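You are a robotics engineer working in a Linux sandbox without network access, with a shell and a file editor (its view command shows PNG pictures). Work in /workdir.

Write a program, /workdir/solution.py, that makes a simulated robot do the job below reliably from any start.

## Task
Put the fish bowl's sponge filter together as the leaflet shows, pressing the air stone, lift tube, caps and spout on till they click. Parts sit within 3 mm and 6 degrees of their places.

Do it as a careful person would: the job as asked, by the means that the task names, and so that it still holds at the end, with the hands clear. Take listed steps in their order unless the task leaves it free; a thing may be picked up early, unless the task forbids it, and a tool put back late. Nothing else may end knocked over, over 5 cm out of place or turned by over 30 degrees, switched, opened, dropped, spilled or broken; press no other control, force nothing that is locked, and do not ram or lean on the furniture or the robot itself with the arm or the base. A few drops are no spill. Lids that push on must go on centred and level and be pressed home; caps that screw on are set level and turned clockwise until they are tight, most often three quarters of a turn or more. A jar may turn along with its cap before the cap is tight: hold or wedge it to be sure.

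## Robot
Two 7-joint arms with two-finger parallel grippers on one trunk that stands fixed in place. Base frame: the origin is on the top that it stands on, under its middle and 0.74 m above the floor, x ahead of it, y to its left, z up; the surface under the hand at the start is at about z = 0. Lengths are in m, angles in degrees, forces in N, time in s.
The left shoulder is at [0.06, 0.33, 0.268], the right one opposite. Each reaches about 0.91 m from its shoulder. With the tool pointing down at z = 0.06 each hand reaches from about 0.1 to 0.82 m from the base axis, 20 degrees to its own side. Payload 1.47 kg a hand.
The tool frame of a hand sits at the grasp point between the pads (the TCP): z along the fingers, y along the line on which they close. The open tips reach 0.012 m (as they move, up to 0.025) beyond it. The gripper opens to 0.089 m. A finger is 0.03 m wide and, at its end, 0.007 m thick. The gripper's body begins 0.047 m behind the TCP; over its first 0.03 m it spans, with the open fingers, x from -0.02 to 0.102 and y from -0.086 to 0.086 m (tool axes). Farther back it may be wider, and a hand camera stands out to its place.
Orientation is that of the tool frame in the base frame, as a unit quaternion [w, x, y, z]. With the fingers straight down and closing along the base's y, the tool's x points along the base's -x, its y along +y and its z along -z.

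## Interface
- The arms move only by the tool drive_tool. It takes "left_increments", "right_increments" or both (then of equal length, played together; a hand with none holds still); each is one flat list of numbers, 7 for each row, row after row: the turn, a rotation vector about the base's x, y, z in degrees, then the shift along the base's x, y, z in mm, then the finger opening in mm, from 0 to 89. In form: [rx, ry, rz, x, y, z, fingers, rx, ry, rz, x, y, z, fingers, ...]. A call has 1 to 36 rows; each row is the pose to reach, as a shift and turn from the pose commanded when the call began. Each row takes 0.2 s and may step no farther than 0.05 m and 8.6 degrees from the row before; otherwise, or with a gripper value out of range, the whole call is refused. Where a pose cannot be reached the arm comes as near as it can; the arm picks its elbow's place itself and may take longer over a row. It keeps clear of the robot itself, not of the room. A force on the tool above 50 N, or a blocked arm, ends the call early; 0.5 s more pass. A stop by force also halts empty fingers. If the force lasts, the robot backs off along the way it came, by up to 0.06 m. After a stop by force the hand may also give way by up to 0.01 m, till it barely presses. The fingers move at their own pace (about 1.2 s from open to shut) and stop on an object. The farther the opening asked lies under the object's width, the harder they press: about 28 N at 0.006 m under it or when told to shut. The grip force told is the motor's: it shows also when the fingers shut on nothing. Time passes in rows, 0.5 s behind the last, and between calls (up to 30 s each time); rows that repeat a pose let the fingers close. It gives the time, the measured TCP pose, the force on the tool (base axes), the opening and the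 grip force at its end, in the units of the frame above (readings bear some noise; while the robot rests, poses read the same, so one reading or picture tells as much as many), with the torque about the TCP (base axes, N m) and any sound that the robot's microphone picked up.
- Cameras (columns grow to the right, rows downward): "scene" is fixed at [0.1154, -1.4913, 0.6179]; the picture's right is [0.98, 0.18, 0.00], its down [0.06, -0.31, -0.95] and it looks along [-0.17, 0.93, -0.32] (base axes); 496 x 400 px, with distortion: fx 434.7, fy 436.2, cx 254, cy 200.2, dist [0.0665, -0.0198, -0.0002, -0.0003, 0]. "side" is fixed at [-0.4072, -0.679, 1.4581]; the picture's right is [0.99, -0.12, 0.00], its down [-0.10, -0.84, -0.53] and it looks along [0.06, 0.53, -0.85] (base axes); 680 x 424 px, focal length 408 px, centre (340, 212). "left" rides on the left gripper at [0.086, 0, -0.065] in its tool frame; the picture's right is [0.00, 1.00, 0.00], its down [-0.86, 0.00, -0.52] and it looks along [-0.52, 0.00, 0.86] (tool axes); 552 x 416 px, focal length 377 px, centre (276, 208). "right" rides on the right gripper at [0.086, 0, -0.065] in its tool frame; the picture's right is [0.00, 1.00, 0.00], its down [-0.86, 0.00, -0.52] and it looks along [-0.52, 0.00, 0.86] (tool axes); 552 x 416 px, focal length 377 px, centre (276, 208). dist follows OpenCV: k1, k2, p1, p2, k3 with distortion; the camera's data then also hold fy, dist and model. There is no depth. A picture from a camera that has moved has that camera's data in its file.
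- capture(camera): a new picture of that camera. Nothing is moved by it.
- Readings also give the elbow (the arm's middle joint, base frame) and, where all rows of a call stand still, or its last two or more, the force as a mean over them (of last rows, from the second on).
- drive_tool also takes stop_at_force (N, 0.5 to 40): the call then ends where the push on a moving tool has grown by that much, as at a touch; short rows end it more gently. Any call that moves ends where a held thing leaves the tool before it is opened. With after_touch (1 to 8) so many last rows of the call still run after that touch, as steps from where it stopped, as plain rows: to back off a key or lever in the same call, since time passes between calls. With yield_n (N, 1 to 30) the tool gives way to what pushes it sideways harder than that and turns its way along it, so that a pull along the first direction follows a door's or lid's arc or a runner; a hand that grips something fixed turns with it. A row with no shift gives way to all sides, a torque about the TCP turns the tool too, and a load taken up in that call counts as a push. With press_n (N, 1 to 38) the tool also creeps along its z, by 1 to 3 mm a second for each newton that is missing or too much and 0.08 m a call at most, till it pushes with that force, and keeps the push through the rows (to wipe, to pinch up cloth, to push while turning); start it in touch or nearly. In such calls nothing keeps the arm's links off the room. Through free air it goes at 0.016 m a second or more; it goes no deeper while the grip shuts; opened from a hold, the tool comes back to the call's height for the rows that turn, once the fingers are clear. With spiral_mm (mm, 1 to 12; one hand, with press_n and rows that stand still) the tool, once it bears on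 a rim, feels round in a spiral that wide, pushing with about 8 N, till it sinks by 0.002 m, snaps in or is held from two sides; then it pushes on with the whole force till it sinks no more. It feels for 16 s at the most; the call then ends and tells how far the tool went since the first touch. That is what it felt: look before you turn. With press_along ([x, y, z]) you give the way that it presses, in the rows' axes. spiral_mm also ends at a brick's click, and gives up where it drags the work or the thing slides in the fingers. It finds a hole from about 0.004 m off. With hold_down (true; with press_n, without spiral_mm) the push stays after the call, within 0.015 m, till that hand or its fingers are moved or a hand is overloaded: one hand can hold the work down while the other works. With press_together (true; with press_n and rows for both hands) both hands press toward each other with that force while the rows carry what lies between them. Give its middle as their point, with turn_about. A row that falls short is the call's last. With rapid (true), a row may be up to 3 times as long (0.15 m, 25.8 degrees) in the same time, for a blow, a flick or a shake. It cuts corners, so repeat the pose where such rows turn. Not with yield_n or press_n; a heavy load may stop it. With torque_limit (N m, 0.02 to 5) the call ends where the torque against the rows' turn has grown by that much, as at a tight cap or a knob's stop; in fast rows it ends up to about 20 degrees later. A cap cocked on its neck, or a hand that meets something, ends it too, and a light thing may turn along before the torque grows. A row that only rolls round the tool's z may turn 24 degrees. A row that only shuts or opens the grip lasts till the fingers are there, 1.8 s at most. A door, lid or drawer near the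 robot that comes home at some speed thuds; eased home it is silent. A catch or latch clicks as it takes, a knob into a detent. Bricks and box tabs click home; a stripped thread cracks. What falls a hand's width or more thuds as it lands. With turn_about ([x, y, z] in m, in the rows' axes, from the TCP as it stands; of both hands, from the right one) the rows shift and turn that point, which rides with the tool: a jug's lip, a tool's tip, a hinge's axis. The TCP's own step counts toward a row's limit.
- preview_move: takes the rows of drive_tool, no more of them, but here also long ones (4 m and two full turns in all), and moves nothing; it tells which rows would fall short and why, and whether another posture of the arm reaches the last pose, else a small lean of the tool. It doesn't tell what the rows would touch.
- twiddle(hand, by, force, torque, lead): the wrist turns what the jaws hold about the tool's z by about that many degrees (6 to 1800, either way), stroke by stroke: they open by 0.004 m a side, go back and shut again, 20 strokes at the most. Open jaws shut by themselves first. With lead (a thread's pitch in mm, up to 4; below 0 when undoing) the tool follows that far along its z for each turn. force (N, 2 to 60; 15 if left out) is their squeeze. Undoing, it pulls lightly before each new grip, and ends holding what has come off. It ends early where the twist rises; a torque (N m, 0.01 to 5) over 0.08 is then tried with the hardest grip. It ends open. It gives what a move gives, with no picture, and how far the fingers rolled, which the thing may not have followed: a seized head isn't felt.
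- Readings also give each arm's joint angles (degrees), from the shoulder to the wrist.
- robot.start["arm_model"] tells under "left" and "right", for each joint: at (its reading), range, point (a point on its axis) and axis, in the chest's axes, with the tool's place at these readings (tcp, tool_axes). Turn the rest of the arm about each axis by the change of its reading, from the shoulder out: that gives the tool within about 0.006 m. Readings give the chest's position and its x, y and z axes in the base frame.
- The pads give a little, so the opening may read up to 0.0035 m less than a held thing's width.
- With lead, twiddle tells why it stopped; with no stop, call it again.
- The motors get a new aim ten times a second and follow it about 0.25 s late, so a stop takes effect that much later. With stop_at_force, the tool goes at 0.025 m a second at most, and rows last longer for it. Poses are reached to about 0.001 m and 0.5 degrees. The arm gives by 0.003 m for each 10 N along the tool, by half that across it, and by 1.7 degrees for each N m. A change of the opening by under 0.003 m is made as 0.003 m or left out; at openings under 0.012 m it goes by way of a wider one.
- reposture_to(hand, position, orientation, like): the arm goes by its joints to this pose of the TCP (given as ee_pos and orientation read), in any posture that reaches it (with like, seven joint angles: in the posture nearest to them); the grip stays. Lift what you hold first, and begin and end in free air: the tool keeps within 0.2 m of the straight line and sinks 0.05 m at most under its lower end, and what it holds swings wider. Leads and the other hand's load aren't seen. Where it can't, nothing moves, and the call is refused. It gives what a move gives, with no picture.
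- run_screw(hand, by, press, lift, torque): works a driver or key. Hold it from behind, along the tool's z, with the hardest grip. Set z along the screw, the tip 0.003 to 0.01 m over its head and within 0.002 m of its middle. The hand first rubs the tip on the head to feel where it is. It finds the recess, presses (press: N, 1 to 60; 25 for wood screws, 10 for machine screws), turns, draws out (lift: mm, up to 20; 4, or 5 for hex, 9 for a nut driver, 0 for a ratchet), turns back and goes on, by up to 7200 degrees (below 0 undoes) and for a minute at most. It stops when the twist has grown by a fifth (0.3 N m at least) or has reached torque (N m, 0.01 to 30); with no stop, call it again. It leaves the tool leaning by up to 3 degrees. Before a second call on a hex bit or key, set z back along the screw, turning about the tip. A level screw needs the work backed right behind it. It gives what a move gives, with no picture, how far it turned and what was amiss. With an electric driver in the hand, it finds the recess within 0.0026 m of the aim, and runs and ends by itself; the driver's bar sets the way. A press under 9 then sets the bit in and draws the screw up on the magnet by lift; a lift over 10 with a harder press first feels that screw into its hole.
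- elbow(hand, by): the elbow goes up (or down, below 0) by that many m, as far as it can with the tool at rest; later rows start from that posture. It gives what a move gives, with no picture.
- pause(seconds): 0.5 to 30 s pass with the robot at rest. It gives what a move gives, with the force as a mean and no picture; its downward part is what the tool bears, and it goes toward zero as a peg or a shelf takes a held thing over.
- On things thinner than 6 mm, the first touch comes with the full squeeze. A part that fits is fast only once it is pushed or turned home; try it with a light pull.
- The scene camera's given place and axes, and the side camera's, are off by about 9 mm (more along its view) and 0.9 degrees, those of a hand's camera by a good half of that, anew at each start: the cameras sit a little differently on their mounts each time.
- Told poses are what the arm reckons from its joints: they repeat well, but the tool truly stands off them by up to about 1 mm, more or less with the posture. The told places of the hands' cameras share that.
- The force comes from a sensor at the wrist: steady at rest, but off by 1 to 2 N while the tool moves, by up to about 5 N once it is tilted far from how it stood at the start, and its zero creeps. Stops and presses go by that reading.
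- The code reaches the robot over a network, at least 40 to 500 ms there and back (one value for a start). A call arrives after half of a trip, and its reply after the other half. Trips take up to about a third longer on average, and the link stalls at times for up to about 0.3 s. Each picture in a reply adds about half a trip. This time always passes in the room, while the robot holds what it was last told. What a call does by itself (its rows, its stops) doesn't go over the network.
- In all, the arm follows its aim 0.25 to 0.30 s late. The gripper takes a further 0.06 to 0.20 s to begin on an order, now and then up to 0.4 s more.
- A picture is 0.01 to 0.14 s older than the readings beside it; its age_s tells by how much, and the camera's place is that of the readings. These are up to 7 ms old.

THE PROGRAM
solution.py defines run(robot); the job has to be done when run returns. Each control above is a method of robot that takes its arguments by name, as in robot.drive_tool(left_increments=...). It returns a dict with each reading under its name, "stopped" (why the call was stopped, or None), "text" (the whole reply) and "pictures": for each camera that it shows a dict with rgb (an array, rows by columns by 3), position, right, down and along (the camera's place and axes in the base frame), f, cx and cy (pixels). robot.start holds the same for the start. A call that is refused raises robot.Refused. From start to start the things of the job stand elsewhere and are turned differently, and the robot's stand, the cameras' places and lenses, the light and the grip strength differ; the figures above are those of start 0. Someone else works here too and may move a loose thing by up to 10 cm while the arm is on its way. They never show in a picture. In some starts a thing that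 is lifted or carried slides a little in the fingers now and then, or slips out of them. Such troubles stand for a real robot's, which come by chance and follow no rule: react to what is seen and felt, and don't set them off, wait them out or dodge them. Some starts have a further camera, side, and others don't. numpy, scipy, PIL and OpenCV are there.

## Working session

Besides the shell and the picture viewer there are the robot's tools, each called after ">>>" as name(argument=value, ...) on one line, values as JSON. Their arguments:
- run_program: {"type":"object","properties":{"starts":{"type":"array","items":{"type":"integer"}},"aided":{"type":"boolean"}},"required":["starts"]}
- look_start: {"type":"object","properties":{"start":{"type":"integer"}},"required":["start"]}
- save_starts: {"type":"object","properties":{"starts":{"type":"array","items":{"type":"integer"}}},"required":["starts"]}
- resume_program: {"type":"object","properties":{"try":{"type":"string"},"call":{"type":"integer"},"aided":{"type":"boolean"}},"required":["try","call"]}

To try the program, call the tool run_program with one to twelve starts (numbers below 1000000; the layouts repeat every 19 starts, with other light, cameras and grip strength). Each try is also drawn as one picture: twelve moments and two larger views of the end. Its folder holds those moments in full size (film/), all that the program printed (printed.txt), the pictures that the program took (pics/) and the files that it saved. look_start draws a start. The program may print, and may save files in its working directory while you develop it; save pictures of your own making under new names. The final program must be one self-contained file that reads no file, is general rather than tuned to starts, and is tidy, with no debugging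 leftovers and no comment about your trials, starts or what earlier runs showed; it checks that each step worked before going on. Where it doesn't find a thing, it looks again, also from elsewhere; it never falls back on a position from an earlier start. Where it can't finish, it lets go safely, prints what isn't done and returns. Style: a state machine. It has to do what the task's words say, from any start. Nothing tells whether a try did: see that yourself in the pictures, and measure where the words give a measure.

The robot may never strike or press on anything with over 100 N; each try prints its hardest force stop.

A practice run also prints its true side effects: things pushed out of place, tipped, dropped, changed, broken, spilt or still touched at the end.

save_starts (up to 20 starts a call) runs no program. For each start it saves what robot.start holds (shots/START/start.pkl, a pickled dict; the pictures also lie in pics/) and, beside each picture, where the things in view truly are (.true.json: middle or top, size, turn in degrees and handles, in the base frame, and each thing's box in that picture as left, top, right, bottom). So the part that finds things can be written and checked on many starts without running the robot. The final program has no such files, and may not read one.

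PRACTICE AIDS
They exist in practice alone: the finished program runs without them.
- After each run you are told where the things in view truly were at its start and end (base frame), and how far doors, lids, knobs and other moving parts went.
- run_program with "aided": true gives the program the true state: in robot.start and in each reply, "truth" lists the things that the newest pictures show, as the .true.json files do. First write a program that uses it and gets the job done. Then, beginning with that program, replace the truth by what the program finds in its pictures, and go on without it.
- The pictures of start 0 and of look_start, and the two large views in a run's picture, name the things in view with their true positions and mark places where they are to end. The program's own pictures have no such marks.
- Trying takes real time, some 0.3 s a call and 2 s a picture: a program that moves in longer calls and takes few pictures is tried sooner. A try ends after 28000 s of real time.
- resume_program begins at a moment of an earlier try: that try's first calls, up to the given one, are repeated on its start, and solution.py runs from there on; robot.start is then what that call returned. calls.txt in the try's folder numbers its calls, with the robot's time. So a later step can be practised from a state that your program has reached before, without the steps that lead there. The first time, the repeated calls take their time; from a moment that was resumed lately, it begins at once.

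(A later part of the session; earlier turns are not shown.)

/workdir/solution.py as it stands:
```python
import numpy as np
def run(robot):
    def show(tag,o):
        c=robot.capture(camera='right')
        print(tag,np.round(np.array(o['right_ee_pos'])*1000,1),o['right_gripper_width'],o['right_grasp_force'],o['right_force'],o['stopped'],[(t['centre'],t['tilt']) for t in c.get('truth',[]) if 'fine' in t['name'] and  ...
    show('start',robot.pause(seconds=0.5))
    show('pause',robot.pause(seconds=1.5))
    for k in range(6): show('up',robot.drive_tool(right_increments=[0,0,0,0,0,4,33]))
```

```bash
cd /workdir && ls && wc -l src/* && cat dev/build.sh && cat dev/ed.py && cat src/p0_geometry.py src/p1_motion.py
```

```text
data
dev
pics
runs
shots
showtruth.py
solution.py
src
start0
   399 src/p0_geometry.py
   358 src/p1_motion.py
   344 src/p2_vision.py
   196 src/p3_bench.py
   334 src/p4_plan.py
   650 src/p5_job.py
  2281 total
#!/bin/bash
# build.sh [setbacks [snapshot]] -> development build ; build.sh final -> clean build
cd /workdir
if [ "$1" = final ]; then cat src/p[0-9]_*.py > solution.py; else (cat src/p[0-9]_*.py dev/hooks.py; echo "SETBACKS=${1:-25}"; [ -n "$2" ] && echo "RESUME='$(base64 -w0 $2)'") > solution.py; fi
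python3 -c "import ast;ast.parse(open('solution.py').read())" && wc -l solution.py; python3 -m pyflakes solution.py 2>/dev/null | head
def sub(f,a,b,n=1):
    f='/workdir/'+f; s=open(f).read(); assert s.count(a)>=1,(f,a); assert n==0 or s.count(a)==1,('many',f,a); open(f,'w').write(s.replace(a,b))
def cut(f,a,b,new):
    """replace from the start of a up to the start of b"""
    f='/workdir/'+f; s=open(f).read(); i=s.index(a); j=s.index(b,i) if b else len(s); open(f,'w').write(s[:i]+new+s[j:])
G,M,V,B,P,J=['src/p%s.py'%n for n in('0_geometry','1_motion','2_vision','3_bench','4_plan','5_job')]
H='dev/hooks.py'
"""Puts the fish bowl's sponge filter together, as a state machine.

The hand cameras find the parts by colour and measure them by their outlines. Each part is
gripped, stood up or laid anew where its lie needs that, led onto its seat by feel, pressed till
it clicks and then checked in a picture. Lengths are in metres and angles in degrees; the sizes
of shapes are written in millimetres.
"""
import itertools
from dataclasses import dataclass, field, replace
from enum import Enum, auto
from functools import cached_property, lru_cache

import cv2
import numpy as np
from scipy.spatial import ConvexHull
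from scipy.spatial.transform import Rotation

MM = 0.001
X, Y, Z = np.eye(3)
TOOL_DOWN = np.diag([-1.0, 1.0, -1.0])


class Trouble(Exception):
    """A step did not go as planned."""


class NoWay(Trouble):
    """An arm can't get to a pose; it has touched nothing."""


# ---------------------------------------------------------------- geometry

def norm(v):
    return float(np.linalg.norm(v))


def unit(v):
    return np.asarray(v, float) / max(norm(v), 1e-12)


def level(v):
    return np.array([v[0], v[1], 0.0])


def heading(v):
    return float(np.degrees(np.arctan2(v[1], v[0])))


def toward(degrees):
    return np.array([np.cos(np.radians(degrees)), np.sin(np.radians(degrees)), 0.0])


def wrap(degrees):
    return (degrees + 180) % 360 - 180


def angle(a, b):
    return float(np.degrees(np.arccos(np.clip(unit(a) @ unit(b), -1, 1))))


def turn(vector):
    """The rotation matrix of a rotation vector."""
    return cv2.Rodrigues(np.radians(np.asarray(vector, float)))[0]


def turn_vector(matrix):
    return Rotation.from_matrix(matrix).as_rotvec(degrees=True)


def swing(a, b):
    """The rotation vector of the shortest turn from direction a to direction b."""
    return unit(np.cross(a, b)) * angle(a, b)


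class Pose:
    def __init__(self, position=(0, 0, 0), axes=np.eye(3)):
        self.p = np.array(position, float)
        self.R = np.array(axes, float)

    def __matmul__(self, other):
        if isinstance(other, Pose):
            return Pose(self.R @ other.p + self.p, self.R @ other.R)
        return np.asarray(other) @ self.R.T + self.p

    @property
    def axis(self):
        return self.R[:, 2]

    def inverse(self):
        return Pose(-self.R.T @ self.p, self.R.T)

    def shifted(self, shift):
        return Pose(self.p + shift, self.R)

    def turned(self, vector, about):
        matrix = turn(vector)
        return Pose(about + matrix @ (self.p - about), matrix @ self.R)

    def is_near(self, other, distance, degrees):
        return norm(self.p - other.p) < distance and norm(turn_vector(self.R @ other.R.T)) < degrees

    def blend(self, other, share):
        vector = turn_vector(other.R @ self.R.T)
        return Pose(self.p + share * (other.p - self.p), turn(share * vector) @ self.R)


class Solid:
    """A convex body, kept as its corners and as the planes of its faces."""

    def __init__(self, corners):
        self.corners = np.asarray(corners, float)
        self.planes = np.unique(ConvexHull(self.corners).equations.round(6), axis=0)
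        self.middle = self.corners.mean(0)
        self.radius = np.linalg.norm(self.corners - self.middle, axis=1).max()

    def crossing(self, origins, directions):
        """Where lines enter and leave the body, as multiples of their directions."""
        room = -(origins @ self.planes[:, :3].T + self.planes[:, 3])
        speed = directions @ self.planes[:, :3].T
        speed = np.where(np.abs(speed) < 1e-9, 1e-9, speed)
        steps = room / speed
        return (np.where(speed < 0, steps, -np.inf).max(-1),
                np.where(speed > 0, steps, np.inf).min(-1))

    def skin(self, spacing):
        """Points all over the body's surface."""
        low, high = self.corners.min(0), self.corners.max(0)
        ticks = [np.linspace(a + 1e-5, b - 1e-5, int((b - a) / spacing) + 2) for a, b in zip(low, high)]
        points = []
        for k, direction in enumerate(np.eye(3)):
            grid = np.array(list(itertools.product(*ticks[:k], [0.0], *ticks[k + 1:])))
            enter, leave = self.crossing(grid, direction)
            hit = enter < leave
            points += [grid[hit] + steps[hit, None] * direction for steps in (enter, leave)]
        return np.vstack(points)


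def circle(radius, height, count=32):
    angles = np.arange(count) * 2 * np.pi / count
    return np.c_[radius * np.cos(angles), radius * np.sin(angles), np.full(count, float(height))] * MM


def drum(*rings, frame=Pose()):
    """A round body from its rings (radius, height)."""
    return Solid(frame @ np.vstack([circle(1.003 * r, z) for r, z in rings]))


def block(xs, ys, zs):
    return Solid(np.array(list(itertools.product(xs, ys, zs))) * MM)


def prism(outline, axis, ends):
    """A flat outline, drawn out along an axis."""
    return Solid(np.array([np.insert(corner, axis, end) for corner in outline for end in ends]) * MM)


def sideways(height):
    """The frame of a pipe that points along x at this height."""
    return Pose([0, 0, height * MM], turn(90 * Y))


# ---------------------------------------------------------------- the kit

@dataclass(eq=False)
class Kind:
    """A sort of thing. Its z runs up its axis, from the end that is lowest once it is fitted.

    Rims are edges on its end faces, the socket is the radius of the hole in its lower end, and
    the bite is how far down from its upper end the fingers take it.
    """
    name: str
    colour: str
    solids: list
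    radius: float = 0.0
    length: float = 0.0
    rims: list = field(default_factory=list)
    socket: float = 0.0
    bite: float = 0.0
    squeeze: float = 0.007
    stands: bool = True
    clicks: bool = False

    def __post_init__(self):
        self.corners = np.vstack([solid.corners for solid in self.solids])
        self.middle = self.length / 2 * Z

    def pinched(self, width, closing):
        """The shape between fingers that close along one of its axes; sponges give."""
        if self not in SPONGES:
            return self
        scale = np.where(np.abs(closing) > 0.7, np.minimum(1, (width + MM) / np.ptp(self.corners, axis=0)), 1)
        shift = self.middle * (1 - scale)
        return replace(self, solids=[Solid(solid.corners * scale + shift) for solid in self.solids],
                       rims=[rim * scale + shift for rim in self.rims])


@dataclass(eq=False)
class Thing:
    kind: Kind
    pose: Pose

    @property
    def middle(self):
        return self.pose @ self.kind.middle

    @property
    def corners(self):
        return self.pose @ self.kind.corners

    @property
    def tilt(self):
        return angle(self.pose.axis, Z)

    def flipped(self):
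        """The same thing, end for end."""
        return Thing(self.kind, self.pose.turned(180 * self.pose.R[:, 0], self.middle))


def sponge(name, colour):
    return Kind(name, colour, [drum((21, 0), (22.5, 1.5), (22.5, 29.5), (21, 31))], 0.0225, 0.031,
                rims=[circle(7.3, 31), circle(7.3, 0)], bite=0.014, squeeze=0.012)


BOARD_TOP = 0.009
HOLE_Y = 0.034
NOZZLE_LENGTH, NOZZLE_HEIGHT, NOZZLE_RADIUS = 0.030, 0.018, 0.0065
SPOUT_ROLL = 77.5
FOOT = Kind("foot", "dark",
            [block((-32, 32), (-57, 57), (0, 24)), drum((5.9, 24), (5.9, 31.5)),
             drum((2, 31.5), (2, 38)), drum((2.2, 32), (2.2, 44), frame=sideways(12))],
            0.032, 0.024,
            rims=[circle(7.1, 24) + side * HOLE_Y * Y for side in (-1, 1)]
            + [np.array(list(itertools.product((-32, 32), (-57, 57), [24]))) * MM])
STONE = Kind("air stone", "pale", [drum((5, 0), (5, 21.5), (4, 22.5))], 0.005, 0.0225,
             socket=0.0022, bite=0.013, stands=False, clicks=True)
LIFT = Kind("lift tube", "clear", [drum((9.2, 8), (9.2, 98)), drum((9.5, 0), (9.5, 8))], 0.0092, 0.098,
            bite=0.03, stands=False, clicks=True)
STRAINER = Kind("strainer tube", "green",
                [drum((7, 20), (7, 91)), drum((9.5, 18), (9.5, 20)), drum((6.7, 0), (6.7, 18))], 0.007, 0.091,
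                bite=0.03, stands=False)
COARSE = sponge("coarse sponge", "dark")
FINE = sponge("fine sponge", "blue")
CAP = Kind("cap", "dark", [drum((13.4, 0), (13.4, 11.3), (11.7, 13))], 0.0134, 0.013,
           rims=[circle(13.4, 11.3), circle(7.1, 0)], socket=0.007, bite=0.0115, clicks=True)
SPOUT = Kind("spout", "green",
             [drum((12.8, 0), (12.8, 26.2), (11, 28)), drum((6.5, 11), (6.5, 30), frame=sideways(18))],
             0.0128, 0.028, rims=[circle(9.2, 0)], socket=0.009, bite=0.022, clicks=True)
TUBES = (LIFT, STRAINER)
SPONGES = (COARSE, FINE)

BOARD = Kind("board", "board", [block((-110, 110), (-260, 260), (0, 9))])
RACK = Kind("rack", "board", [block((-52, 52), (-17, 17), (0, 18))])
PEG = Kind("peg", "board", [drum((7, 0), (7, 15))])
MAT = Kind("mat", "mat", [block((-110, 110), (0, 500), (0, 9))])
LEAFLET = Kind("leaflet", "paper", [prism([(0, 0), (193, 265), (193, 0)], 1, (-210, 210))])
OTHER_LEAFLET = Kind("other leaflet", "paper", [prism([(0, 0), (193, 265), (193, 0)], 1, (0, 600))])
OTHER_KIT = Kind("other kit", "mat", [prism([(20, 0), (20, 46), (130, 46), (130, 0)], 0, (-110, 110)),
                                      prism([(130, 0), (130, 60), (200, 220), (500, 220), (500, 0)], 0, (-120, 120))])
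MAST = Kind("mast", "dark", [drum((68, 0), (68, 1000))])
ARM_BASE = Kind("arm base", "paper", [drum((70, 0), (70, 1000))])


@dataclass(eq=False)
class Seat:
    """A part's place, with the heights over the foot's underside where it ends and where it goes on."""
    kind: Kind
    side: int
    height: float
    entry: float
    goes_on: Kind
    part: Thing = None

    @property
    def depth(self):
        return self.entry - self.height

    @property
    def hover(self):
        """The height over its place at which the part leaves the seat in view."""
        return self.depth + 2 * self.kind.radius + 0.006

    def pose(self, foot):
        """The part's x, which is the spout's nozzle, points away from the foot's air inlet."""
        return foot.pose @ Pose([0, self.side * HOLE_Y, self.height], turn(180 * Z))


def leaflet_steps():
    pairs = [(STRAINER, 0.006, 0.024, FOOT), (COARSE, 0.026, 0.097, STRAINER),
             (FINE, 0.057, 0.097, STRAINER), (CAP, 0.089, 0.097, STRAINER)]
    return ([Seat(STONE, 0, 0.032, 0.038, FOOT), Seat(LIFT, 0, 0.024, 0.0545, FOOT)]
            + [Seat(kind, side, *rest) for kind, *rest in pairs for side in (1, -1)]
            + [Seat(SPOUT, 0, 0.114, 0.122, LIFT)])


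# ---------------------------------------------------------------- the gripper's shape

def tip_reach(width):
    """How far the finger tips stand out beyond the TCP at this opening."""
    return float(np.sqrt(0.055 ** 2 - (width / 2 - 0.008935) ** 2) - 0.030039)


@lru_cache(maxsize=None)
def finger_solids(width_mm):
    """Each finger's pad, plate and backing."""
    tip, half = tip_reach(width_mm * MM) / MM, width_mm / 2
    layers = [([(15, -42), (15, -3.7), (12.5, -1.2)], 0, 2), ([(14, -42), (14, -0.8)], 2, 8),
              ([(7, -44), (7, -12.5)], 2, 14.6)]
    return [prism([(front * x, tip + z) for x, z in outline for front in (-1, 1)], 1,
                  (side * (half + inner), side * (half + outer)))
            for outline, inner, outer in layers for side in (-1, 1)]


@lru_cache(maxsize=None)
def link_solids(width_mm):
    tip, half = tip_reach(width_mm * MM) / MM, width_mm / 2
    outline = [(0, -42), (16, -42), (46, -70), (46, -88), (0, -88)]
    return [prism([(side * (half + y), tip + z) for y, z in outline], 0, (-15, 15)) for side in (-1, 1)]


@lru_cache(maxsize=None)
def body_skin():
    body = [block((-24, 24), (-55, 55), (-75, -42)), block((-39, 39), (-55, 55), (-150, -70)),
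            block((30, 112), (-17, 17), (-100, -56)), drum((50, -290), (50, -150))]
    return np.vstack([solid.skin(0.012) for solid in body])


@lru_cache(maxsize=None)
def finger_skin(width_mm):
    """Points all over the fingers, in the tool's frame."""
    return np.vstack([solid.skin(0.007) for solid in finger_solids(width_mm)])


@lru_cache(maxsize=None)
def tip_skin(width_mm):
    """A few points that outline the finger tips."""
    tip = tip_reach(width_mm * MM) / MM
    section = [(x, y, -0.8) for x in (-14, -7, 0, 7, 14) for y in (0, 4, 8)]
    section += [(x, y, -12.5) for x, y in ((-15, 0), (-14, 8), (-7, 14.6), (7, 14.6), (14, 8), (15, 0))]
    return np.array([(x, side * (width_mm / 2 + y), tip + z) for x, y, z in section for side in (-1, 1)]) * MM


@lru_cache(maxsize=None)
def bulk_skin(width_mm):
    """Points all over the rest of the hand."""
    return np.vstack([solid.skin(0.01) for solid in link_solids(width_mm)] + [body_skin()])


@lru_cache(maxsize=None)
def kind_skin(kind):
    return np.vstack([solid.skin(0.005) for solid in kind.solids])


class Relief:
    """A map of how high things stand on the table."""
    CELL = 0.002
    CORNER = np.array([-0.2, -0.9])
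    SHAPE = (550, 900)

    def __init__(self, things, ground=None):
        self.heights = np.zeros(self.SHAPE, np.float32) if ground is None else ground.copy()
        self.charts = {}
        for thing in things:
            for solid in thing.kind.solids:
                self.add(solid, thing.pose)

    @classmethod
    def cells(cls, points):
        index = np.rint((points[..., :2] - cls.CORNER) / cls.CELL).astype(int)
        return np.clip(index[..., 0], 0, cls.SHAPE[0] - 1), np.clip(index[..., 1], 0, cls.SHAPE[1] - 1)

    @classmethod
    def places(cls, rows, columns):
        return np.stack([cls.CORNER[0] + rows * cls.CELL, cls.CORNER[1] + columns * cls.CELL,
                         np.zeros(np.shape(rows))], -1)

    def add(self, solid, pose):
        rows, columns = self.cells(pose @ solid.corners)
        window = np.s_[rows.min():rows.max() + 1, columns.min():columns.max() + 1]
< truncated lines 408-468 >
...es.T @ slopes + 1e-4 * np.eye(6), slopes.T @ error))
            joints[free] += step * min(1, 25 / np.abs(step).max())
        return None

    def strain(self, joints):
        """How awkward a posture is: stretched, folded, or with the wrist straight or twisted."""
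        return (max(0, 60 - joints[3]) / 12 + max(0, joints[3] - 160) / 10 + max(0, 30 - joints[5]) / 8
                + max(0, joints[5] - 125) / 15 + max(0, abs(joints[4]) - 60) / 25
                + max(0, abs(joints[6]) - 135) / 20)

    def forearm_gap(self, joints, relief):
        points = self.forward(joints)[1]
        line = points[5] + np.linspace(0, 0.5, 4)[:, None] * (points[3] - points[5])
        return relief.gap(line, 0.05) - 0.075


class Rig:
    """The robot with its newest readings and the sounds that it has heard."""

    def __init__(self, robot):
        self.robot = robot
        self.readings = dict(robot.start)
        self.sounds = []

    def call(self, control, **arguments):
        try:
            reply = getattr(self.robot, control)(**arguments)
        except self.robot.Refused as refusal:
            raise Trouble(f"{control} was refused: {refusal}") from refusal
        if control not in ("capture", "preview_move"):
            self.readings.update(reply)
        if reply.get("heard"):
            self.sounds.append(str(reply["heard"]))
        return reply

    def clicks(self):
        return sum("snap" in sound or "click" in sound for sound in self.sounds)


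def lean_and_yaw(axes):
    """Splits a tool's orientation into a lean from straight down and a turn about the vertical."""
    lean = swing(-Z, axes[:, 2])
    return lean, heading((turn(-lean) @ axes @ TOOL_DOWN)[:, 0])


def tool_axes(yaw, lean=(0, 0, 0)):
    return turn(lean) @ turn(yaw * Z) @ TOOL_DOWN


def spaced(path, step, degrees=7.5, ease=True):
    """Rows along a path of poses that keep to a step and, if eased, start and end slowly."""
    lengths = [max(norm(b.p - a.p) / step, norm(turn_vector(b.R @ a.R.T)) / degrees, 1e-9)
               for a, b in zip(path, path[1:])]
    marks = np.r_[0, np.cumsum(lengths)]
    count = int(np.ceil(marks[-1] - 1e-6))
    speeds = np.r_[0.3, 0.7, np.ones(max(0, count - 2)), 0.7, 0.3] if ease else np.ones(count)
    rows = []
    for mark in np.cumsum(speeds) / speeds.sum() * marks[-1]:
        k = min(np.searchsorted(marks, mark, "right"), len(lengths)) - 1
        rows.append(path[k].blend(path[k + 1], min(1.0, (mark - marks[k]) / lengths[k])))
    return rows


class Hand:
    """One arm with its gripper and its camera."""
    OPEN = 0.088
    MARGINS = (0.014, 0.006)
    CEILING = 0.42

    def __init__(self, rig, name):
        start = rig.robot.start
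        self.rig, self.name = rig, name
        self.chain = Chain(start["arm_model"][name],
                           Pose(start["chest position"], np.array(start["chest axes"], float).T))
        self.side = float(np.sign(self.chain.shoulder[1]))
        self.told_mount = self.pose.inverse() @ camera_pose(start["pictures"][name])
        self.mount = self.told_mount
        self.calibrated = False
        self.tint = None
        self.opening = self.OPEN
        self.load = None
        self.trail, self.barred = [], []

    def reading(self, key):
        return self.rig.readings[f"{self.name}_{key}"]

    @property
    def pose(self):
        w, x, y, z = self.reading("orientation")
        return Pose(self.reading("ee_pos"), Rotation.from_quat([x, y, z, w]).as_matrix())

    @property
    def joints(self):
        return np.array(self.reading("joint angles"), float)

    @property
    def width(self):
        return float(self.reading("gripper_width"))

    @property
    def force(self):
        return np.array(self.reading("force"), float)

    @property
    def is_propped(self):
        """Whether something between the fingers pushes back."""
        return self.width > self.opening + 0.0025 or self.reading("grasp_force") > 1.0

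    def skin(self, opening=None):
        """Points all over the hand and what it holds, in the tool's frame."""
        width = round((self.width if opening is None else opening) / MM)
        load = [self.load.pose @ kind_skin(self.load.kind)] if self.load else []
        return np.vstack([finger_skin(width), bulk_skin(width)] + load)

    def increments(self, rows, origin):
        """Rows in the robot's form; their turns run on past half a circle."""
        values, last = [], np.zeros(3)
        for row in rows:
            vector = turn_vector(row.R @ origin.R.T)
            last = min(vector, vector - 360 * unit(vector), key=lambda v: norm(v - last))
            values += [*last, *(row.p - origin.p) / MM, self.opening / MM]
        return {f"{self.name}_increments": [float(value) for value in values]}

    def drive(self, rows, **options):
        """Plays poses, reckoned from the measured one. Tells whether all of them were reached."""
        origin = self.pose
        while rows:
            batch = list(itertools.takewhile(lambda row: norm(turn_vector(row.R @ origin.R.T)) < 150, rows[:36]))
            reply = self.rig.call("drive_tool", **self.increments(batch, origin), **options)
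            if reply["stopped"] or "out of reach" in reply["text"]:
                return False
            origin, rows = batch[-1], rows[len(batch):]
        return True

    def preview(self, rows):
        """What the robot foresees for the rows."""
        picks = np.unique(np.linspace(0, len(rows) - 1, 36).round().astype(int))
        try:
            return self.rig.call("preview_move", **self.increments([rows[k] for k in picks], self.pose))["text"]
        except Trouble:
            return "they fall short"

    def can_follow(self, rows):
        return "fall short" not in self.preview(rows)

    def move(self, goal, step=0.02, **options):
        """A straight move."""
        guarded = "stop_at_force" in options
        return self.drive(spaced([self.pose, goal], step, ease=not guarded), **options)

    def settle(self, goal, point=(0, 0, 0.02), tolerance=(0.0005, 0.0005, 0.0007)):
        """Takes out what is left between the measured pose and the goal, at a point in the tool's frame."""
        for _ in range(3):
            pose = self.pose
            miss, askew = goal @ point - pose @ point, norm(turn_vector(goal.R @ pose.R.T)) > 1.0
            if norm(miss / tolerance) < 1 and not askew:
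                return
            end = goal if askew else pose.shifted(miss)
            self.drive(spaced([pose, end], 0.005, ease=False) + [end])

    def feel(self, goal, slow_end, force=3.0):
        """Goes straight to a pose, slowly over the last stretch. Tells whether it got there untouched."""
        start = self.pose
        brake = start.blend(goal, max(0.0, 1 - slow_end / max(norm(goal.p - start.p), 1e-6)))
        rows = spaced([start, brake], 0.004, 2, ease=False) + spaced([brake, goal], 0.001, 1, ease=False)
        return self.drive(rows, stop_at_force=force)

    def sink(self, way, slow_end, force):
        return self.feel(self.pose.shifted(-way * Z), slow_end, force)

    def spiral(self, force):
        """Feels round on a rim till what the hand holds sinks in."""
        self.drive([self.pose] * 2, press_n=force, spiral_mm=4, press_along=[0, 0, -1])

    def press(self, way, most, unloaded):
        """Pushes down in small steps till a click, keeping the push straight although the arm gives."""
        line, clicks = self.pose, self.rig.clicks()
        outward = unit(level(line.p - self.chain.shoulder))
        for _ in range(30):
            pose, force = self.pose, self.force - unloaded
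            if self.rig.clicks() > clicks or force[2] > most or pose.p[2] < line.p[2] - way:
                return
            aside = 0.5 * level(line.p - pose.p) + 0.00015 * level(force) - 0.0006 * outward * (force[2] > 2)
            if not self.drive([Pose(pose.p + aside - 0.0015 * Z, line.R)] * 2):
                return

    def relax(self, unloaded):
        """Gives way till nothing pushes on the tool."""
        for _ in range(6):
            force = self.force - unloaded
            if norm(force) < 2.0:
                return
            outward = unit(level(self.pose.p - self.chain.shoulder))
            self.drive([self.pose.shifted(0.00015 * force + force[2] * (0.00025 * Z + 0.00018 * outward))] * 2)

    def fingers(self, opening):
        self.opening = float(np.clip(opening, 0, self.OPEN))
        self.drive([self.pose] * 3)

    def between(self, a, b, share):
        """A point on the way from a to b: straight, or round the arm's own base if that is near."""
        base = level(self.chain.shoulder)
        point = a + share * (b - a)
        least = min(0.36, (1 - share) * norm(level(a) - base) + share * norm(level(b) - base))
        return point + unit(level(point) - base) * max(0, least - norm(level(point) - base))

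    def routes(self, goal, joints):
        """Paths to a pose, the wrist turning the way that it has room for."""
        start = self.pose
        (lean0, yaw0), (lean1, yaw1) = lean_and_yaw(start.R), lean_and_yaw(goal.R)
        bearing = heading(goal.p - self.chain.shoulder) - heading(start.p - self.chain.shoulder)
        roll = (joints[6] - self.joints[6]) * self.side + wrap(bearing)
        sweep = roll + wrap(yaw1 - yaw0 - roll)
        middle = (start.p + goal.p) / 2
        open_air = np.array([0.3, np.clip(middle[1] * self.side, -0.1, 0.1) * self.side, middle[2]])
        for stops in ([(start.p, 0), (goal.p, 1)],
                      [(start.p, 0), (open_air, 0.5), (goal.p, 1)],
                      [(start.p, 0), (open_air, 0), (open_air, 1), (goal.p, 1)]):
            path = []
            for (a, share_a), (b, share_b) in zip(stops, stops[1:]):
                count = 2 + int(max(norm(b - a) / 0.01, abs(sweep * (share_b - share_a)) / 5,
                                    norm(lean1 - lean0) / 3))
                for k in np.linspace(0, 1, count):
                    share = share_a + k * (share_b - share_a)
                    path.append(Pose(self.between(a, b, k),
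                                     tool_axes(yaw0 + share * sweep, lean0 + share * (lean1 - lean0))))
            yield path

    def raised(self, path, relief):
        """The path, lifted over all that stands under it; None where it can't be."""
        skin = np.vstack([self.skin(), self.skin(self.opening)[::3]])
        ceiling = max(self.CEILING, path[0].p[2], path[-1].p[2]) + 0.001
        options = np.array([pose.p[2] + np.maximum(0, self.MARGINS[0] - np.array(relief.gaps(pose @ skin, self.MARGINS)))
                            for pose in path])
        needed = np.where(options < ceiling, options, -1).max(1)
        if needed.min() < 0:
            return None
        needed = cv2.dilate(needed[:, None], np.ones((5, 1)))[:, 0]
        heights = np.minimum(np.maximum.accumulate(needed), np.maximum.accumulate(needed[::-1])[::-1])
        return [path[0]] + [pose.shifted((z - pose.p[2]) * Z) for pose, z in zip(path, heights)] + [path[-1]]

    def travel(self, goal, relief):
        """Goes to a pose in free air, over the top of all that is in the way."""
        joints = self.chain.solve(goal)
        if joints is not None:
            if self.load is None and self.contorted():
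                self.unwind(goal, relief)
            for remedy in (self.retrace, self.unwind, None):
                if any(self.follow(route, relief) for route in self.routes(goal, joints)):
                    return
                if remedy is None or "no clear posture" in self.preview([goal]):
                    break
                remedy(goal, relief)
        self.barred.append(goal)
        raise NoWay(f"the {self.name} arm finds no way there")

    def follow(self, path, relief):
        """Drives along a path, lifted as far as it has to be, if the arm can do that."""
        path = self.raised(path, relief)
        if path is None:
            return False
        rows = spaced(path, 0.04 if self.load is None else 0.025)
        if not self.can_follow(rows):
            return False
        if not self.drive(rows + rows[-1:]):
            raise Trouble(f"the {self.name} arm was stopped on its way")
        self.trail = rows[::-1][:14]
        return True

    def retrace(self, goal, relief):
        """Backs out of a tight place along the way that led there."""
        if self.trail and norm(self.trail[0].p - self.pose.p) < 0.05:
            rows = spaced([self.pose] + self.trail, 0.02)
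            if all(relief.gap(row @ self.skin(), 0.004) > 0.004 for row in rows[3:]) and self.can_follow(rows):
                self.drive(rows)
        self.trail = []

    def contorted(self):
        """Whether the elbow has drifted far aside, or a joint close to its end."""
        joints, upright = self.joints, self.chain.solve(self.pose)
        if upright is None or np.abs(joints[[0, 2, 4]]).max() > 140:
            return upright is not None
        return norm(self.chain.forward(joints)[1][3] - self.chain.forward(upright)[1][3]) > 0.17

    def unwind(self, goal, relief):
        """Rises into the open and takes a fresh posture there, turned like the goal."""
        start = self.pose
        spot = np.array([0.3, 0.08 * self.side, 0.33])
        for axes, height in itertools.product((start.R, tool_axes(lean_and_yaw(start.R)[1])), (0.33, start.p[2])):
            turned = [start.blend(Pose(level(spot) + height * Z, axes), k) for k in np.linspace(0, 1, 30)]
            path = [Pose(self.between(start.p, turned[-1].p, k / 29), pose.R) for k, pose in enumerate(turned)]
            if self.follow(path + [Pose(spot, axes)], relief):
                break
        if self.pose.p[2] < 0.28:
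            raise Trouble(f"the {self.name} arm can't get into the open")
        for yaw in (lean_and_yaw(goal.R)[1], 90 * self.side):
            fresh = Pose(spot, tool_axes(yaw))
            joints = self.chain.solve(fresh)
            if joints is not None:
                x, y, z, w = Rotation.from_matrix(fresh.R).as_quat()
                self.rig.call("reposture_to", hand=self.name, position=spot.tolist(),
                              orientation=[float(v) for v in (w, x, y, z)], like=joints.tolist())
                return

    @property
    def parking(self):
        return Pose(level(self.chain.shoulder) + [0.08, 0.46 * self.side, 0.34], tool_axes(-120 * self.side))

    def view_pose(self, target, distance, bearing, slant):
        """The tool's pose that has the camera look at a target from a bearing, slanted from above."""
        along = -(np.sin(np.radians(slant)) * toward(bearing) + np.cos(np.radians(slant)) * Z)
        right = toward(bearing - 90)
        camera = Pose(target - distance * along, np.c_[right, np.cross(along, right), along])
        return camera @ self.mount.inverse()

    def look(self):
        return View(self.rig.call("capture", camera=self.name)["pictures"][self.name], self)
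```

```bash
cd /workdir && sed -n 335,399p src/p0_geometry.py; sed -n 1,75p src/p1_motion.py | head -70
```

```text
    """A few points that outline the finger tips."""
    tip = tip_reach(width_mm * MM) / MM
    section = [(x, y, -0.8) for x in (-14, -7, 0, 7, 14) for y in (0, 4, 8)]
    section += [(x, y, -12.5) for x, y in ((-15, 0), (-14, 8), (-7, 14.6), (7, 14.6), (14, 8), (15, 0))]
    return np.array([(x, side * (width_mm / 2 + y), tip + z) for x, y, z in section for side in (-1, 1)]) * MM


@lru_cache(maxsize=None)
def bulk_skin(width_mm):
    """Points all over the rest of the hand."""
    return np.vstack([solid.skin(0.01) for solid in link_solids(width_mm)] + [body_skin()])


@lru_cache(maxsize=None)
def kind_skin(kind):
    return np.vstack([solid.skin(0.005) for solid in kind.solids])


class Relief:
    """A map of how high things stand on the table."""
    CELL = 0.002
    CORNER = np.array([-0.2, -0.9])
    SHAPE = (550, 900)

    def __init__(self, things, ground=None):
        self.heights = np.zeros(self.SHAPE, np.float32) if ground is None else ground.copy()
        self.charts = {}
        for thing in things:
            for solid in thing.kind.solids:
                self.add(solid, thing.pose)

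    @classmethod
    def cells(cls, points):
        index = np.rint((points[..., :2] - cls.CORNER) / cls.CELL).astype(int)
        return np.clip(index[..., 0], 0, cls.SHAPE[0] - 1), np.clip(index[..., 1], 0, cls.SHAPE[1] - 1)

    @classmethod
    def places(cls, rows, columns):
        return np.stack([cls.CORNER[0] + rows * cls.CELL, cls.CORNER[1] + columns * cls.CELL,
                         np.zeros(np.shape(rows))], -1)

    def add(self, solid, pose):
        rows, columns = self.cells(pose @ solid.corners)
        window = np.s_[rows.min():rows.max() + 1, columns.min():columns.max() + 1]
        back = pose.inverse()
        enter, leave = solid.crossing(back @ self.places(*np.mgrid[window]), back.R @ Z)
        self.heights[window] = np.maximum(self.heights[window], np.where(enter < leave, leave, 0))

    def grown(self, margin):
        """The greatest height within a margin round each cell."""
        size = 2 * int(round(margin / self.CELL)) + 1
        if size not in self.charts:
            disc = cv2.getStructuringElement(cv2.MORPH_ELLIPSE, (size, size))
            self.charts[size] = cv2.dilate(self.heights, disc)
        return self.charts[size]

    def gaps(self, points, margins):
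        """How far a set of points, or each of several, stays above all that is within each margin."""
        cells = self.cells(points)
        return [(points[..., 2] - self.grown(margin)[cells]).min(-1) for margin in margins]

    def gap(self, points, margin=0.0):
        return float(self.gaps(points, [margin])[0])


# ---------------------------------------------------------------- the arms

class Chain:
    """An arm's joints, to tell which poses it takes with its elbow up."""

    def __init__(self, model, chest):
        self.at = np.array(model["at"], float)
        self.limits = np.array(model["range"], float)
        self.points = chest @ np.array(model["point"], float)
        self.axes = np.array([chest.R @ unit(axis) for axis in model["axis"]])
        self.tool = chest @ Pose(model["tcp"], np.array(model["tool_axes"], float).T)
        self.shoulder = self.points[0]

    def forward(self, joints):
        """The tool's pose, with a point on each joint's axis and that axis."""
        matrix, shift, points, axes = np.eye(3), np.zeros(3), [], []
        for point, axis, change in zip(self.points, self.axes, joints - self.at):
            points.append(matrix @ point + shift)
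            axes.append(matrix @ axis)
            matrix = matrix @ turn(axis * change)
            shift = points[-1] - matrix @ point
        return Pose(shift, matrix) @ self.tool, np.array(points), np.array(axes)

    def solve(self, goal):
        """Joint angles for the pose, well inside their ranges, or None."""
        wrist = goal.p - 0.25 * goal.axis - self.shoulder
        joints = np.array([heading(wrist) * np.sign(self.axes[0, 2]), 0, 0, 110, 0, 70, 0.0])
        pose, _, axes = self.forward(joints)
        aligned = turn(swing(pose.axis, goal.axis)) @ pose.R
        joints[6] = turn_vector(goal.R @ aligned.T) @ goal.axis * np.sign(axes[6] @ pose.axis)
        free = [0, 1, 3, 4, 5, 6]
        for _ in range(25):
            pose, points, axes = self.forward(joints)
            error = np.r_[goal.p - pose.p, 0.3 * np.radians(turn_vector(goal.R @ pose.R.T))]
            if norm(error) < 0.001:
                joints[6] = wrap(joints[6])
                inside = (joints > self.limits[:, 0] + 5) & (joints < self.limits[:, 1] - 5)
                return joints if inside.all() and 25 < joints[3] < 168 else None
            slopes = np.c_[np.cross(axes, pose.p - points), 0.3 * axes][free].T
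            step = np.degrees(np.linalg.solve(slopes.T @ slopes + 1e-4 * np.eye(6), slopes.T @ error))
            joints[free] += step * min(1, 25 / np.abs(step).max())
        return None

    def strain(self, joints):
        """How awkward a posture is: stretched, folded, or with the wrist straight or twisted."""
        return (max(0, 60 - joints[3]) / 12 + max(0, joints[3] - 160) / 10 + max(0, 30 - joints[5]) / 8
                + max(0, joints[5] - 125) / 15 + max(0, abs(joints[4]) - 60) / 25
                + max(0, abs(joints[6]) - 135) / 20)

    def forearm_gap(self, joints, relief):
        points = self.forward(joints)[1]
        line = points[5] + np.linspace(0, 0.5, 4)[:, None] * (points[3] - points[5])
        return relief.gap(line, 0.05) - 0.075


class Rig:
    """The robot with its newest readings and the sounds that it has heard."""

    def __init__(self, robot):
        self.robot = robot
        self.readings = dict(robot.start)
        self.sounds = []

    def call(self, control, **arguments):
        try:
            reply = getattr(self.robot, control)(**arguments)
        except self.robot.Refused as refusal:
            raise Trouble(f"{control} was refused: {refusal}") from refusal
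        if control not in ("capture", "preview_move"):
            self.readings.update(reply)
```

```bash
cd /workdir && sed -n 1,340p src/p5_job.py
```

```text
# ---------------------------------------------------------------- the job

class State(Enum):
    SURVEY = auto()
    CALIBRATE = auto()
    SORT_OUT = auto()
    CHOOSE = auto()
    SEARCH = auto()
    INSPECT = auto()
    PLAN = auto()
    NUDGE = auto()
    PICK = auto()
    SET_DOWN = auto()
    ALIGN = auto()
    THREAD = auto()
    TRUE_UP = auto()
    PRESS = auto()
    CHECK = auto()
    PUSH = auto()
    TWIST = auto()
    REVIEW = auto()
    RECOVER = auto()
    GIVE_UP = auto()
    DONE = auto()


class Hunch:
    """Where a seat may lie beside its measured place. Each try that misses makes a patch less likely."""
    OFFSETS = np.stack(np.mgrid[-20:21, -20:21], -1) * 0.0002

    def __init__(self):
        self.odds = (1 + ((self.OFFSETS / [0.0022, 0.0018]) ** 2).sum(-1)) ** -3

    def best(self):
        return self.OFFSETS.reshape(-1, 2)[cv2.GaussianBlur(self.odds, (0, 0), 2.5).argmax()]

    def missed(self, offset):
        self.odds *= 1 - 0.85 * np.exp(-(np.linalg.norm(self.OFFSETS - offset, axis=-1) / 0.00075) ** 4)


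class Job:
    """The state machine: each state is the method of its name, which returns the next state."""
    MOST_SETBACKS = 40
    MOST_STEPS = 600
    HARDEST_PUSH = 46.0

    def __init__(self, robot):
        self.rig = Rig(robot)
        self.hands = [Hand(self.rig, "right"), Hand(self.rig, "left")]
        self.hand = self.hands[1]
        self.bench = Bench(self.hands)
        self.seats = leaflet_steps()
        self.overview = []
        self.seat = self.part = self.course = self.target = self.unloaded = self.hunch = None
        self.shunned, self.flaws = [], []
        self.lay_anew = self.at_seat = False
        self.setbacks = self.searches = self.tries = self.pushes = self.twists = self.lays = self.clicks = 0

    def run(self, state=State.SURVEY):
        for step in itertools.count():
            if state is State.DONE:
                return
            if self.setbacks > self.MOST_SETBACKS or step > self.MOST_STEPS:
                state = State.GIVE_UP
            try:
                state = getattr(self, state.name.lower())()
            except Exception as trouble:
                print(f"{state.name.lower()}: {trouble}")
                self.setbacks += 1
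                state = State.RECOVER

    # ---- helpers

    @property
    def clicked(self):
        return self.rig.clicks() > self.clicks

    def planner(self):
        return Planner(self.bench, self.hands, self.hand, self.part, self.shunned)

    def use(self, hand):
        """Lets one arm work; the other waits at its side."""
        if hand is not self.hand:
            self.hand.travel(self.hand.parking, self.bench.airspace())
            self.hand = hand

    def go(self, tool):
        self.hand.travel(tool, self.bench.airspace())

    def hover(self, tool):
        self.go(tool)
        self.hand.settle(tool)

    def glance(self, tools):
        """A picture from the first of the poses that the arm gets to, in a list that is empty if there is none."""
        if self.hand.load is None:
            self.hand.opening = Hand.OPEN
        for tool in tools[:3]:
            try:
                self.go(tool)
            except NoWay:
                continue
            return [self.hand.look()]
        return []

    def glance_from(self, target, bearing, slants, distances, leeway=50):
        """A picture of a place from about this bearing, in a list that is empty if there is no such view."""
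        bearings = bearing + np.linspace(-leeway, leeway, 5)
        options = self.planner().viewpoints(self.hand, target, bearings, slants, distances)
        options.sort(key=lambda option: option[0] + abs(option[1] - bearing) / 40)
        return self.glance([tool for _, _, tool in options])

    def view_pairs(self, target, distances, slants):
        """The arm that has it easier to see a place from two sides, with its first and its second poses."""
        planner, pairs = self.planner(), []
        for hand in [self.hand] + [hand for hand in self.hands if hand is not self.hand and not self.hand.load]:
            options = planner.viewpoints(hand, target, range(10 * (self.setbacks % 3), 360, 30), slants, distances)
            facing = lean_and_yaw(hand.pose.R)[1] + 180
            pairs += [(a[0] + b[0] + max(0, 110 - abs(wrap(a[1] - b[1]))) / 25 + 2.5 * (hand is not self.hand)
                       + (abs(wrap(a[1] - facing)) + abs(wrap(a[1] - b[1]))) / 600, hand, a[2], b[2])
                      for a, b in itertools.product(options, repeat=2)]
            if pairs and min(pair[0] for pair in pairs) < 2.5:
                break
        pairs.sort(key=lambda pair: pair[0])
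        hand = pairs[0][1] if pairs else self.hand
        return hand, [list(dict.fromkeys(pair[k] for pair in pairs if pair[1] is hand)) for k in (2, 3)]

    def look_round(self, target, distances=(0.19, 0.23, 0.28), slants=(31, 18)):
        """Two pictures of a place from well apart."""
        for farther in (0, 0.04, 0.08):
            hand, choices = self.view_pairs(target, np.add(distances, farther), slants)
            self.use(hand)
            views = [view for tools in choices for view in self.glance(tools)]
            if len(views) == 2:
                return views
        raise Trouble("no camera gets a view of that place")

    def wanted(self):
        return [seat.kind for seat in self.seats if seat.part is None]

    def withdraw(self, distance):
        hand = self.hand
        if not hand.move(hand.pose.shifted(distance * way_out(hand.pose)), 0.008):
            raise Trouble("the hand was stopped as it rose")

    def let_go(self):
        """Opens the fingers. Returns the part where it then is."""
        hand = self.hand
        part = Thing(hand.load.kind, hand.pose @ hand.load.pose)
        hand.fingers(self.course.grasp.width + RELEASE)
        hand.load = None
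        return part

    # ---- finding things

    def survey(self):
        """Pictures of the whole workplace from high up."""
        self.use(self.hands[0])
        self.overview = []
        for camera_y, y in ((-0.2, -0.22), (0.0, 0.02), (0.17, 0.26)):
            target = np.array([0.32 + 0.015 * (self.setbacks % 3), y, 0])
            sway = np.degrees(np.arctan2(y - camera_y, 0.46))
            self.overview += self.glance([self.hand.view_pose(target, distance, 0, 0).turned(sway * X, target)
                                          for distance in (0.46, 0.42)])
        if all(hand.calibrated for hand in self.hands):
            return State.SORT_OUT
        self.bench.find_furniture(self.overview)
        self.bench.find_foot(self.overview)
        return State.CALIBRATE

    def calibrate(self):
        """Finds how each camera really sits on its hand, from the foot and the fingers."""
        bench = self.bench
        for hand in [hand for hand in self.hands if not hand.calibrated]:
            self.use(hand)
            top = level(bench.foot.middle) + 0.033 * Z
            views = [view for bearing in (0, 70, 150)
                     for view in self.glance_from(top, -hand.side * bearing, [31], (0.21, 0.25))]
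            views += self.glance_from(top, 90 * hand.side, [20], (0.3, 0.33))
            if len(views) < 3:
                raise Trouble("the foot can't be viewed from enough sides")
            if hand.tint is None:
                hand.tint = views[-1].board_tint(bench.board)
            foot = resting(FOOT, turn(heading(bench.foot.pose.R[:, 0]) * Z), bench.foot.middle, bench.ground)
            if fit([foot], views, [], spread_of([0.02, 0.02, 0], [0, 0, 5]), WIDE_RADII, calibrate=True) < 0.55:
                hand.mount = hand.told_mount
                raise Trouble(f"the {hand.name} camera's pictures don't agree")
            bench.foot, hand.calibrated = foot, True
            bench.face_inlet(views)
        bench.find_furniture(self.overview)
        return State.SORT_OUT

    def sort_out(self):
        """Finds the filter and the parts that are still to be fitted in the overview."""
        bench = self.bench
        bench.loose, self.part = [], None
        if bench.sorted_out:
            bench.find_assembly(self.overview)
        bench.find_loose(self.overview, self.wanted())
        if not bench.sorted_out:
            bench.note_holders()
        bench.sorted_out = True
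        return State.CHOOSE

    def choose(self):
        """The leaflet's next step, and a part for it."""
        seat = next((seat for seat in self.seats if seat.part is None), None)
        if seat is None:
            return State.REVIEW
        if seat is not self.seat:
            self.seat, self.shunned, self.lays, self.searches = seat, [], 0, 0
        parts = [thing for thing in self.bench.loose if thing.kind is seat.kind]
        if not parts:
            return State.SEARCH
        place = seat.pose(self.bench.foot).p
        self.part = min(parts, key=lambda part: norm(part.middle - place) + 0.3 * sum(
            norm(tool.p - part.middle) < 0.05 for tool in self.shunned))
        return State.INSPECT

    def search(self):
        """Looks for a missing part from other sides and from closer by."""
        self.searches += 1
        self.part = None
        if self.searches > 3:
            return State.GIVE_UP
        bench = self.bench
        for x, y in ((0, 0), (0, -0.2), (0, 0.22), (-0.12, 0), (0.1, -0.3), (-0.1, -0.3), (0.1, 0.25)):
            place = level(bench.foot.middle) + [x, y, 0] + 0.03 * toward(120 * self.searches)
            try:
                views = self.look_round(place, (0.32, 0.36), (25, 12))
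            except Trouble:
                continue
            bench.find_loose(views, self.wanted())
            if bench.count(self.seat.kind):
                return State.CHOOSE
        return State.SURVEY

    def inspect(self):
        """Measures how the part lies and finds the end that has the socket."""
        bench, part, kind = self.bench, self.part, self.part.kind
        views = self.look_round(part.middle + 0.03 * Z * (kind in TUBES and part.tilt < 45))
        others = bench.things(but=part)
        found, worth = locate(kind, part.middle, views, others, bench.ground, NEAR_RADII, [part])
        if worth < 0.45:
            bench.let_downs.append(part)
            raise Trouble(f"the {kind.name} is not where it was seen")
        part.pose, self.lay_anew = found.pose, False
        if kind.socket:
            if 60 < part.tilt < 120:
                for side in (-1, 1):
                    views += self.glance_from(part.middle, heading(side * part.pose.axis), (55, 43, 31),
                                              (0.17, 0.2, 0.23), 30)
                fit([part], views[-2:], others, spread_of([0.003, 0.003, 0.001], [3, 3, 15]), NEAR_RADII)
            lower, upper = (0.2 if value is None else value
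                            for value in (hollowness(part, views[-2:]), hollowness(part.flipped(), views[-2:])))
            self.lay_anew = kind is STONE and abs(lower - upper) < 0.15 and self.lays < 2
            if upper > lower + 0.15 * (kind is SPOUT):
                part.pose = part.flipped().pose
                fit([part], views[-2:], others, spread_of([0.004, 0.004, 0.001], [3, 3, 10]), NEAR_RADII)
        elif kind in SPONGES and part.tilt > 90:
            part.pose = part.flipped().pose
        bench.follow_board(views)
        bench.settle(part)
        return State.PLAN

    def plan(self):
        self.course = self.planner().plan(self.seat, self.lay_anew)
        return State.PICK if self.course else State.NUDGE

    # ---- handling

    def nudge(self):
        """Pushes a part that can't be gripped where it lies a little way along the ground."""
        self.setbacks += 1
        hand, start, shift = self.planner().nudge()
        self.use(hand)
        self.shunned.append(start)
        hand.opening = 0.0
        self.hover(start.shifted(0.04 * Z))
        if hand.feel(start, 0.006):
            hand.feel(start.shifted(shift), 0.0, 4)
            self.part.pose = self.part.pose.shifted(level(hand.pose.p - start.p))
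        hand.move(hand.pose.shifted(-0.003 * unit(shift)))
        self.withdraw(0.05)
        return State.INSPECT

    def pick(self):
        """Hovers over the part, looks again, feels its way down and grips."""
        bench, part, grasp, kind = self.bench, self.part, self.course.grasp, self.part.kind
        self.use(self.course.hand)
        hand, rise = self.hand, 0.03 + kind.bite
        self.shunned.append(grasp.tool)
        hand.opening = grasp.opening
        self.go(grasp.tool.shifted(rise * way_out(grasp.tool)))
        view, others, before = hand.look(), bench.things(but=part), part.pose
        turns = 12 * (kind is SPOUT or part.tilt > 45)
        support = fit([part], [view], others, spread_of([0.004, 0.004, 0.0004], [0, 0, turns]), NEAR_RADII)
        if support < 0.3 or Patch(kind, part.middle, [view], others).overlap(part) < 0.45:
            raise Trouble(f"the {kind.name} is no longer under the hand")
        tool = part.pose @ before.inverse() @ grasp.tool
        gripped = tool @ grasp.held.pose
        if not tool.is_near(grasp.tool, 0.006, 10):
            self.shunned.pop()
            return State.INSPECT
        out = way_out(tool)
        hand.settle(tool.shifted(rise * out))
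        room = bench.ground.gap(tool @ finger_skin(round(grasp.opening / MM)))
        sounding = room < 0.003
        touched = not hand.feel(tool.shifted(-0.004 * sounding * out), 0.012 if sounding else 0.004)
        miss = (hand.pose.p - tool.p) @ out
        if miss > 0.003:
            self.withdraw(rise - miss)
            raise Trouble(f"the fingers met something on their way round the {kind.name}")
        if touched and sounding:
            tool = tool.shifted((miss + min(room, 0.0008)) * out)
            gripped = gripped.shifted((miss + room) * out)
        hand.settle(tool)
        hand.fingers(grasp.width - kind.squeeze)
        if hand.width > grasp.width + 0.003 or not (hand.is_propped if kind in SPONGES
                                                    else hand.width > grasp.width - 0.004):
            width = hand.width
            hand.fingers(grasp.opening)
            self.withdraw(rise)
            raise Trouble(f"the grip on the {kind.name} is {width / MM:.0f} mm wide")
        held = hand.pose.inverse() @ gripped
        hand.load = Thing(kind, Pose(held.p * [1, 0, 1] + grasp.held.pose.p * Y, grasp.held.pose.R))
        bench.loose.remove(part)
        self.part, self.tries, self.hunch = None, 0, Hunch()
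        self.shunned.pop()
        self.withdraw(rise)
        return State.ALIGN if self.course.goal.seat else State.SET_DOWN

    def measure_load(self, view):
        """Finds how the part sits between the fingers now; it may have slid."""
        hand, others, held = self.hand, self.bench.things(), view.carried[0]
        kind, gripped, results = hand.load.kind, held.pose, []
        spins = 6 * (kind is SPOUT and abs(hand.load.pose.R[1, 1]) > 0.7) * np.abs(hand.load.pose.axis)
        for slide, pivot, doubt, radii in ((0.0003, 1, 0.0, NEAR_RADII), (0.004, 8, 0.15, WIDE_RADII[2:])):
            held.pose = gripped
            spread = spread_of([0.003, 0.0003, slide], np.maximum([0.5, pivot, 0.5], spins))
```

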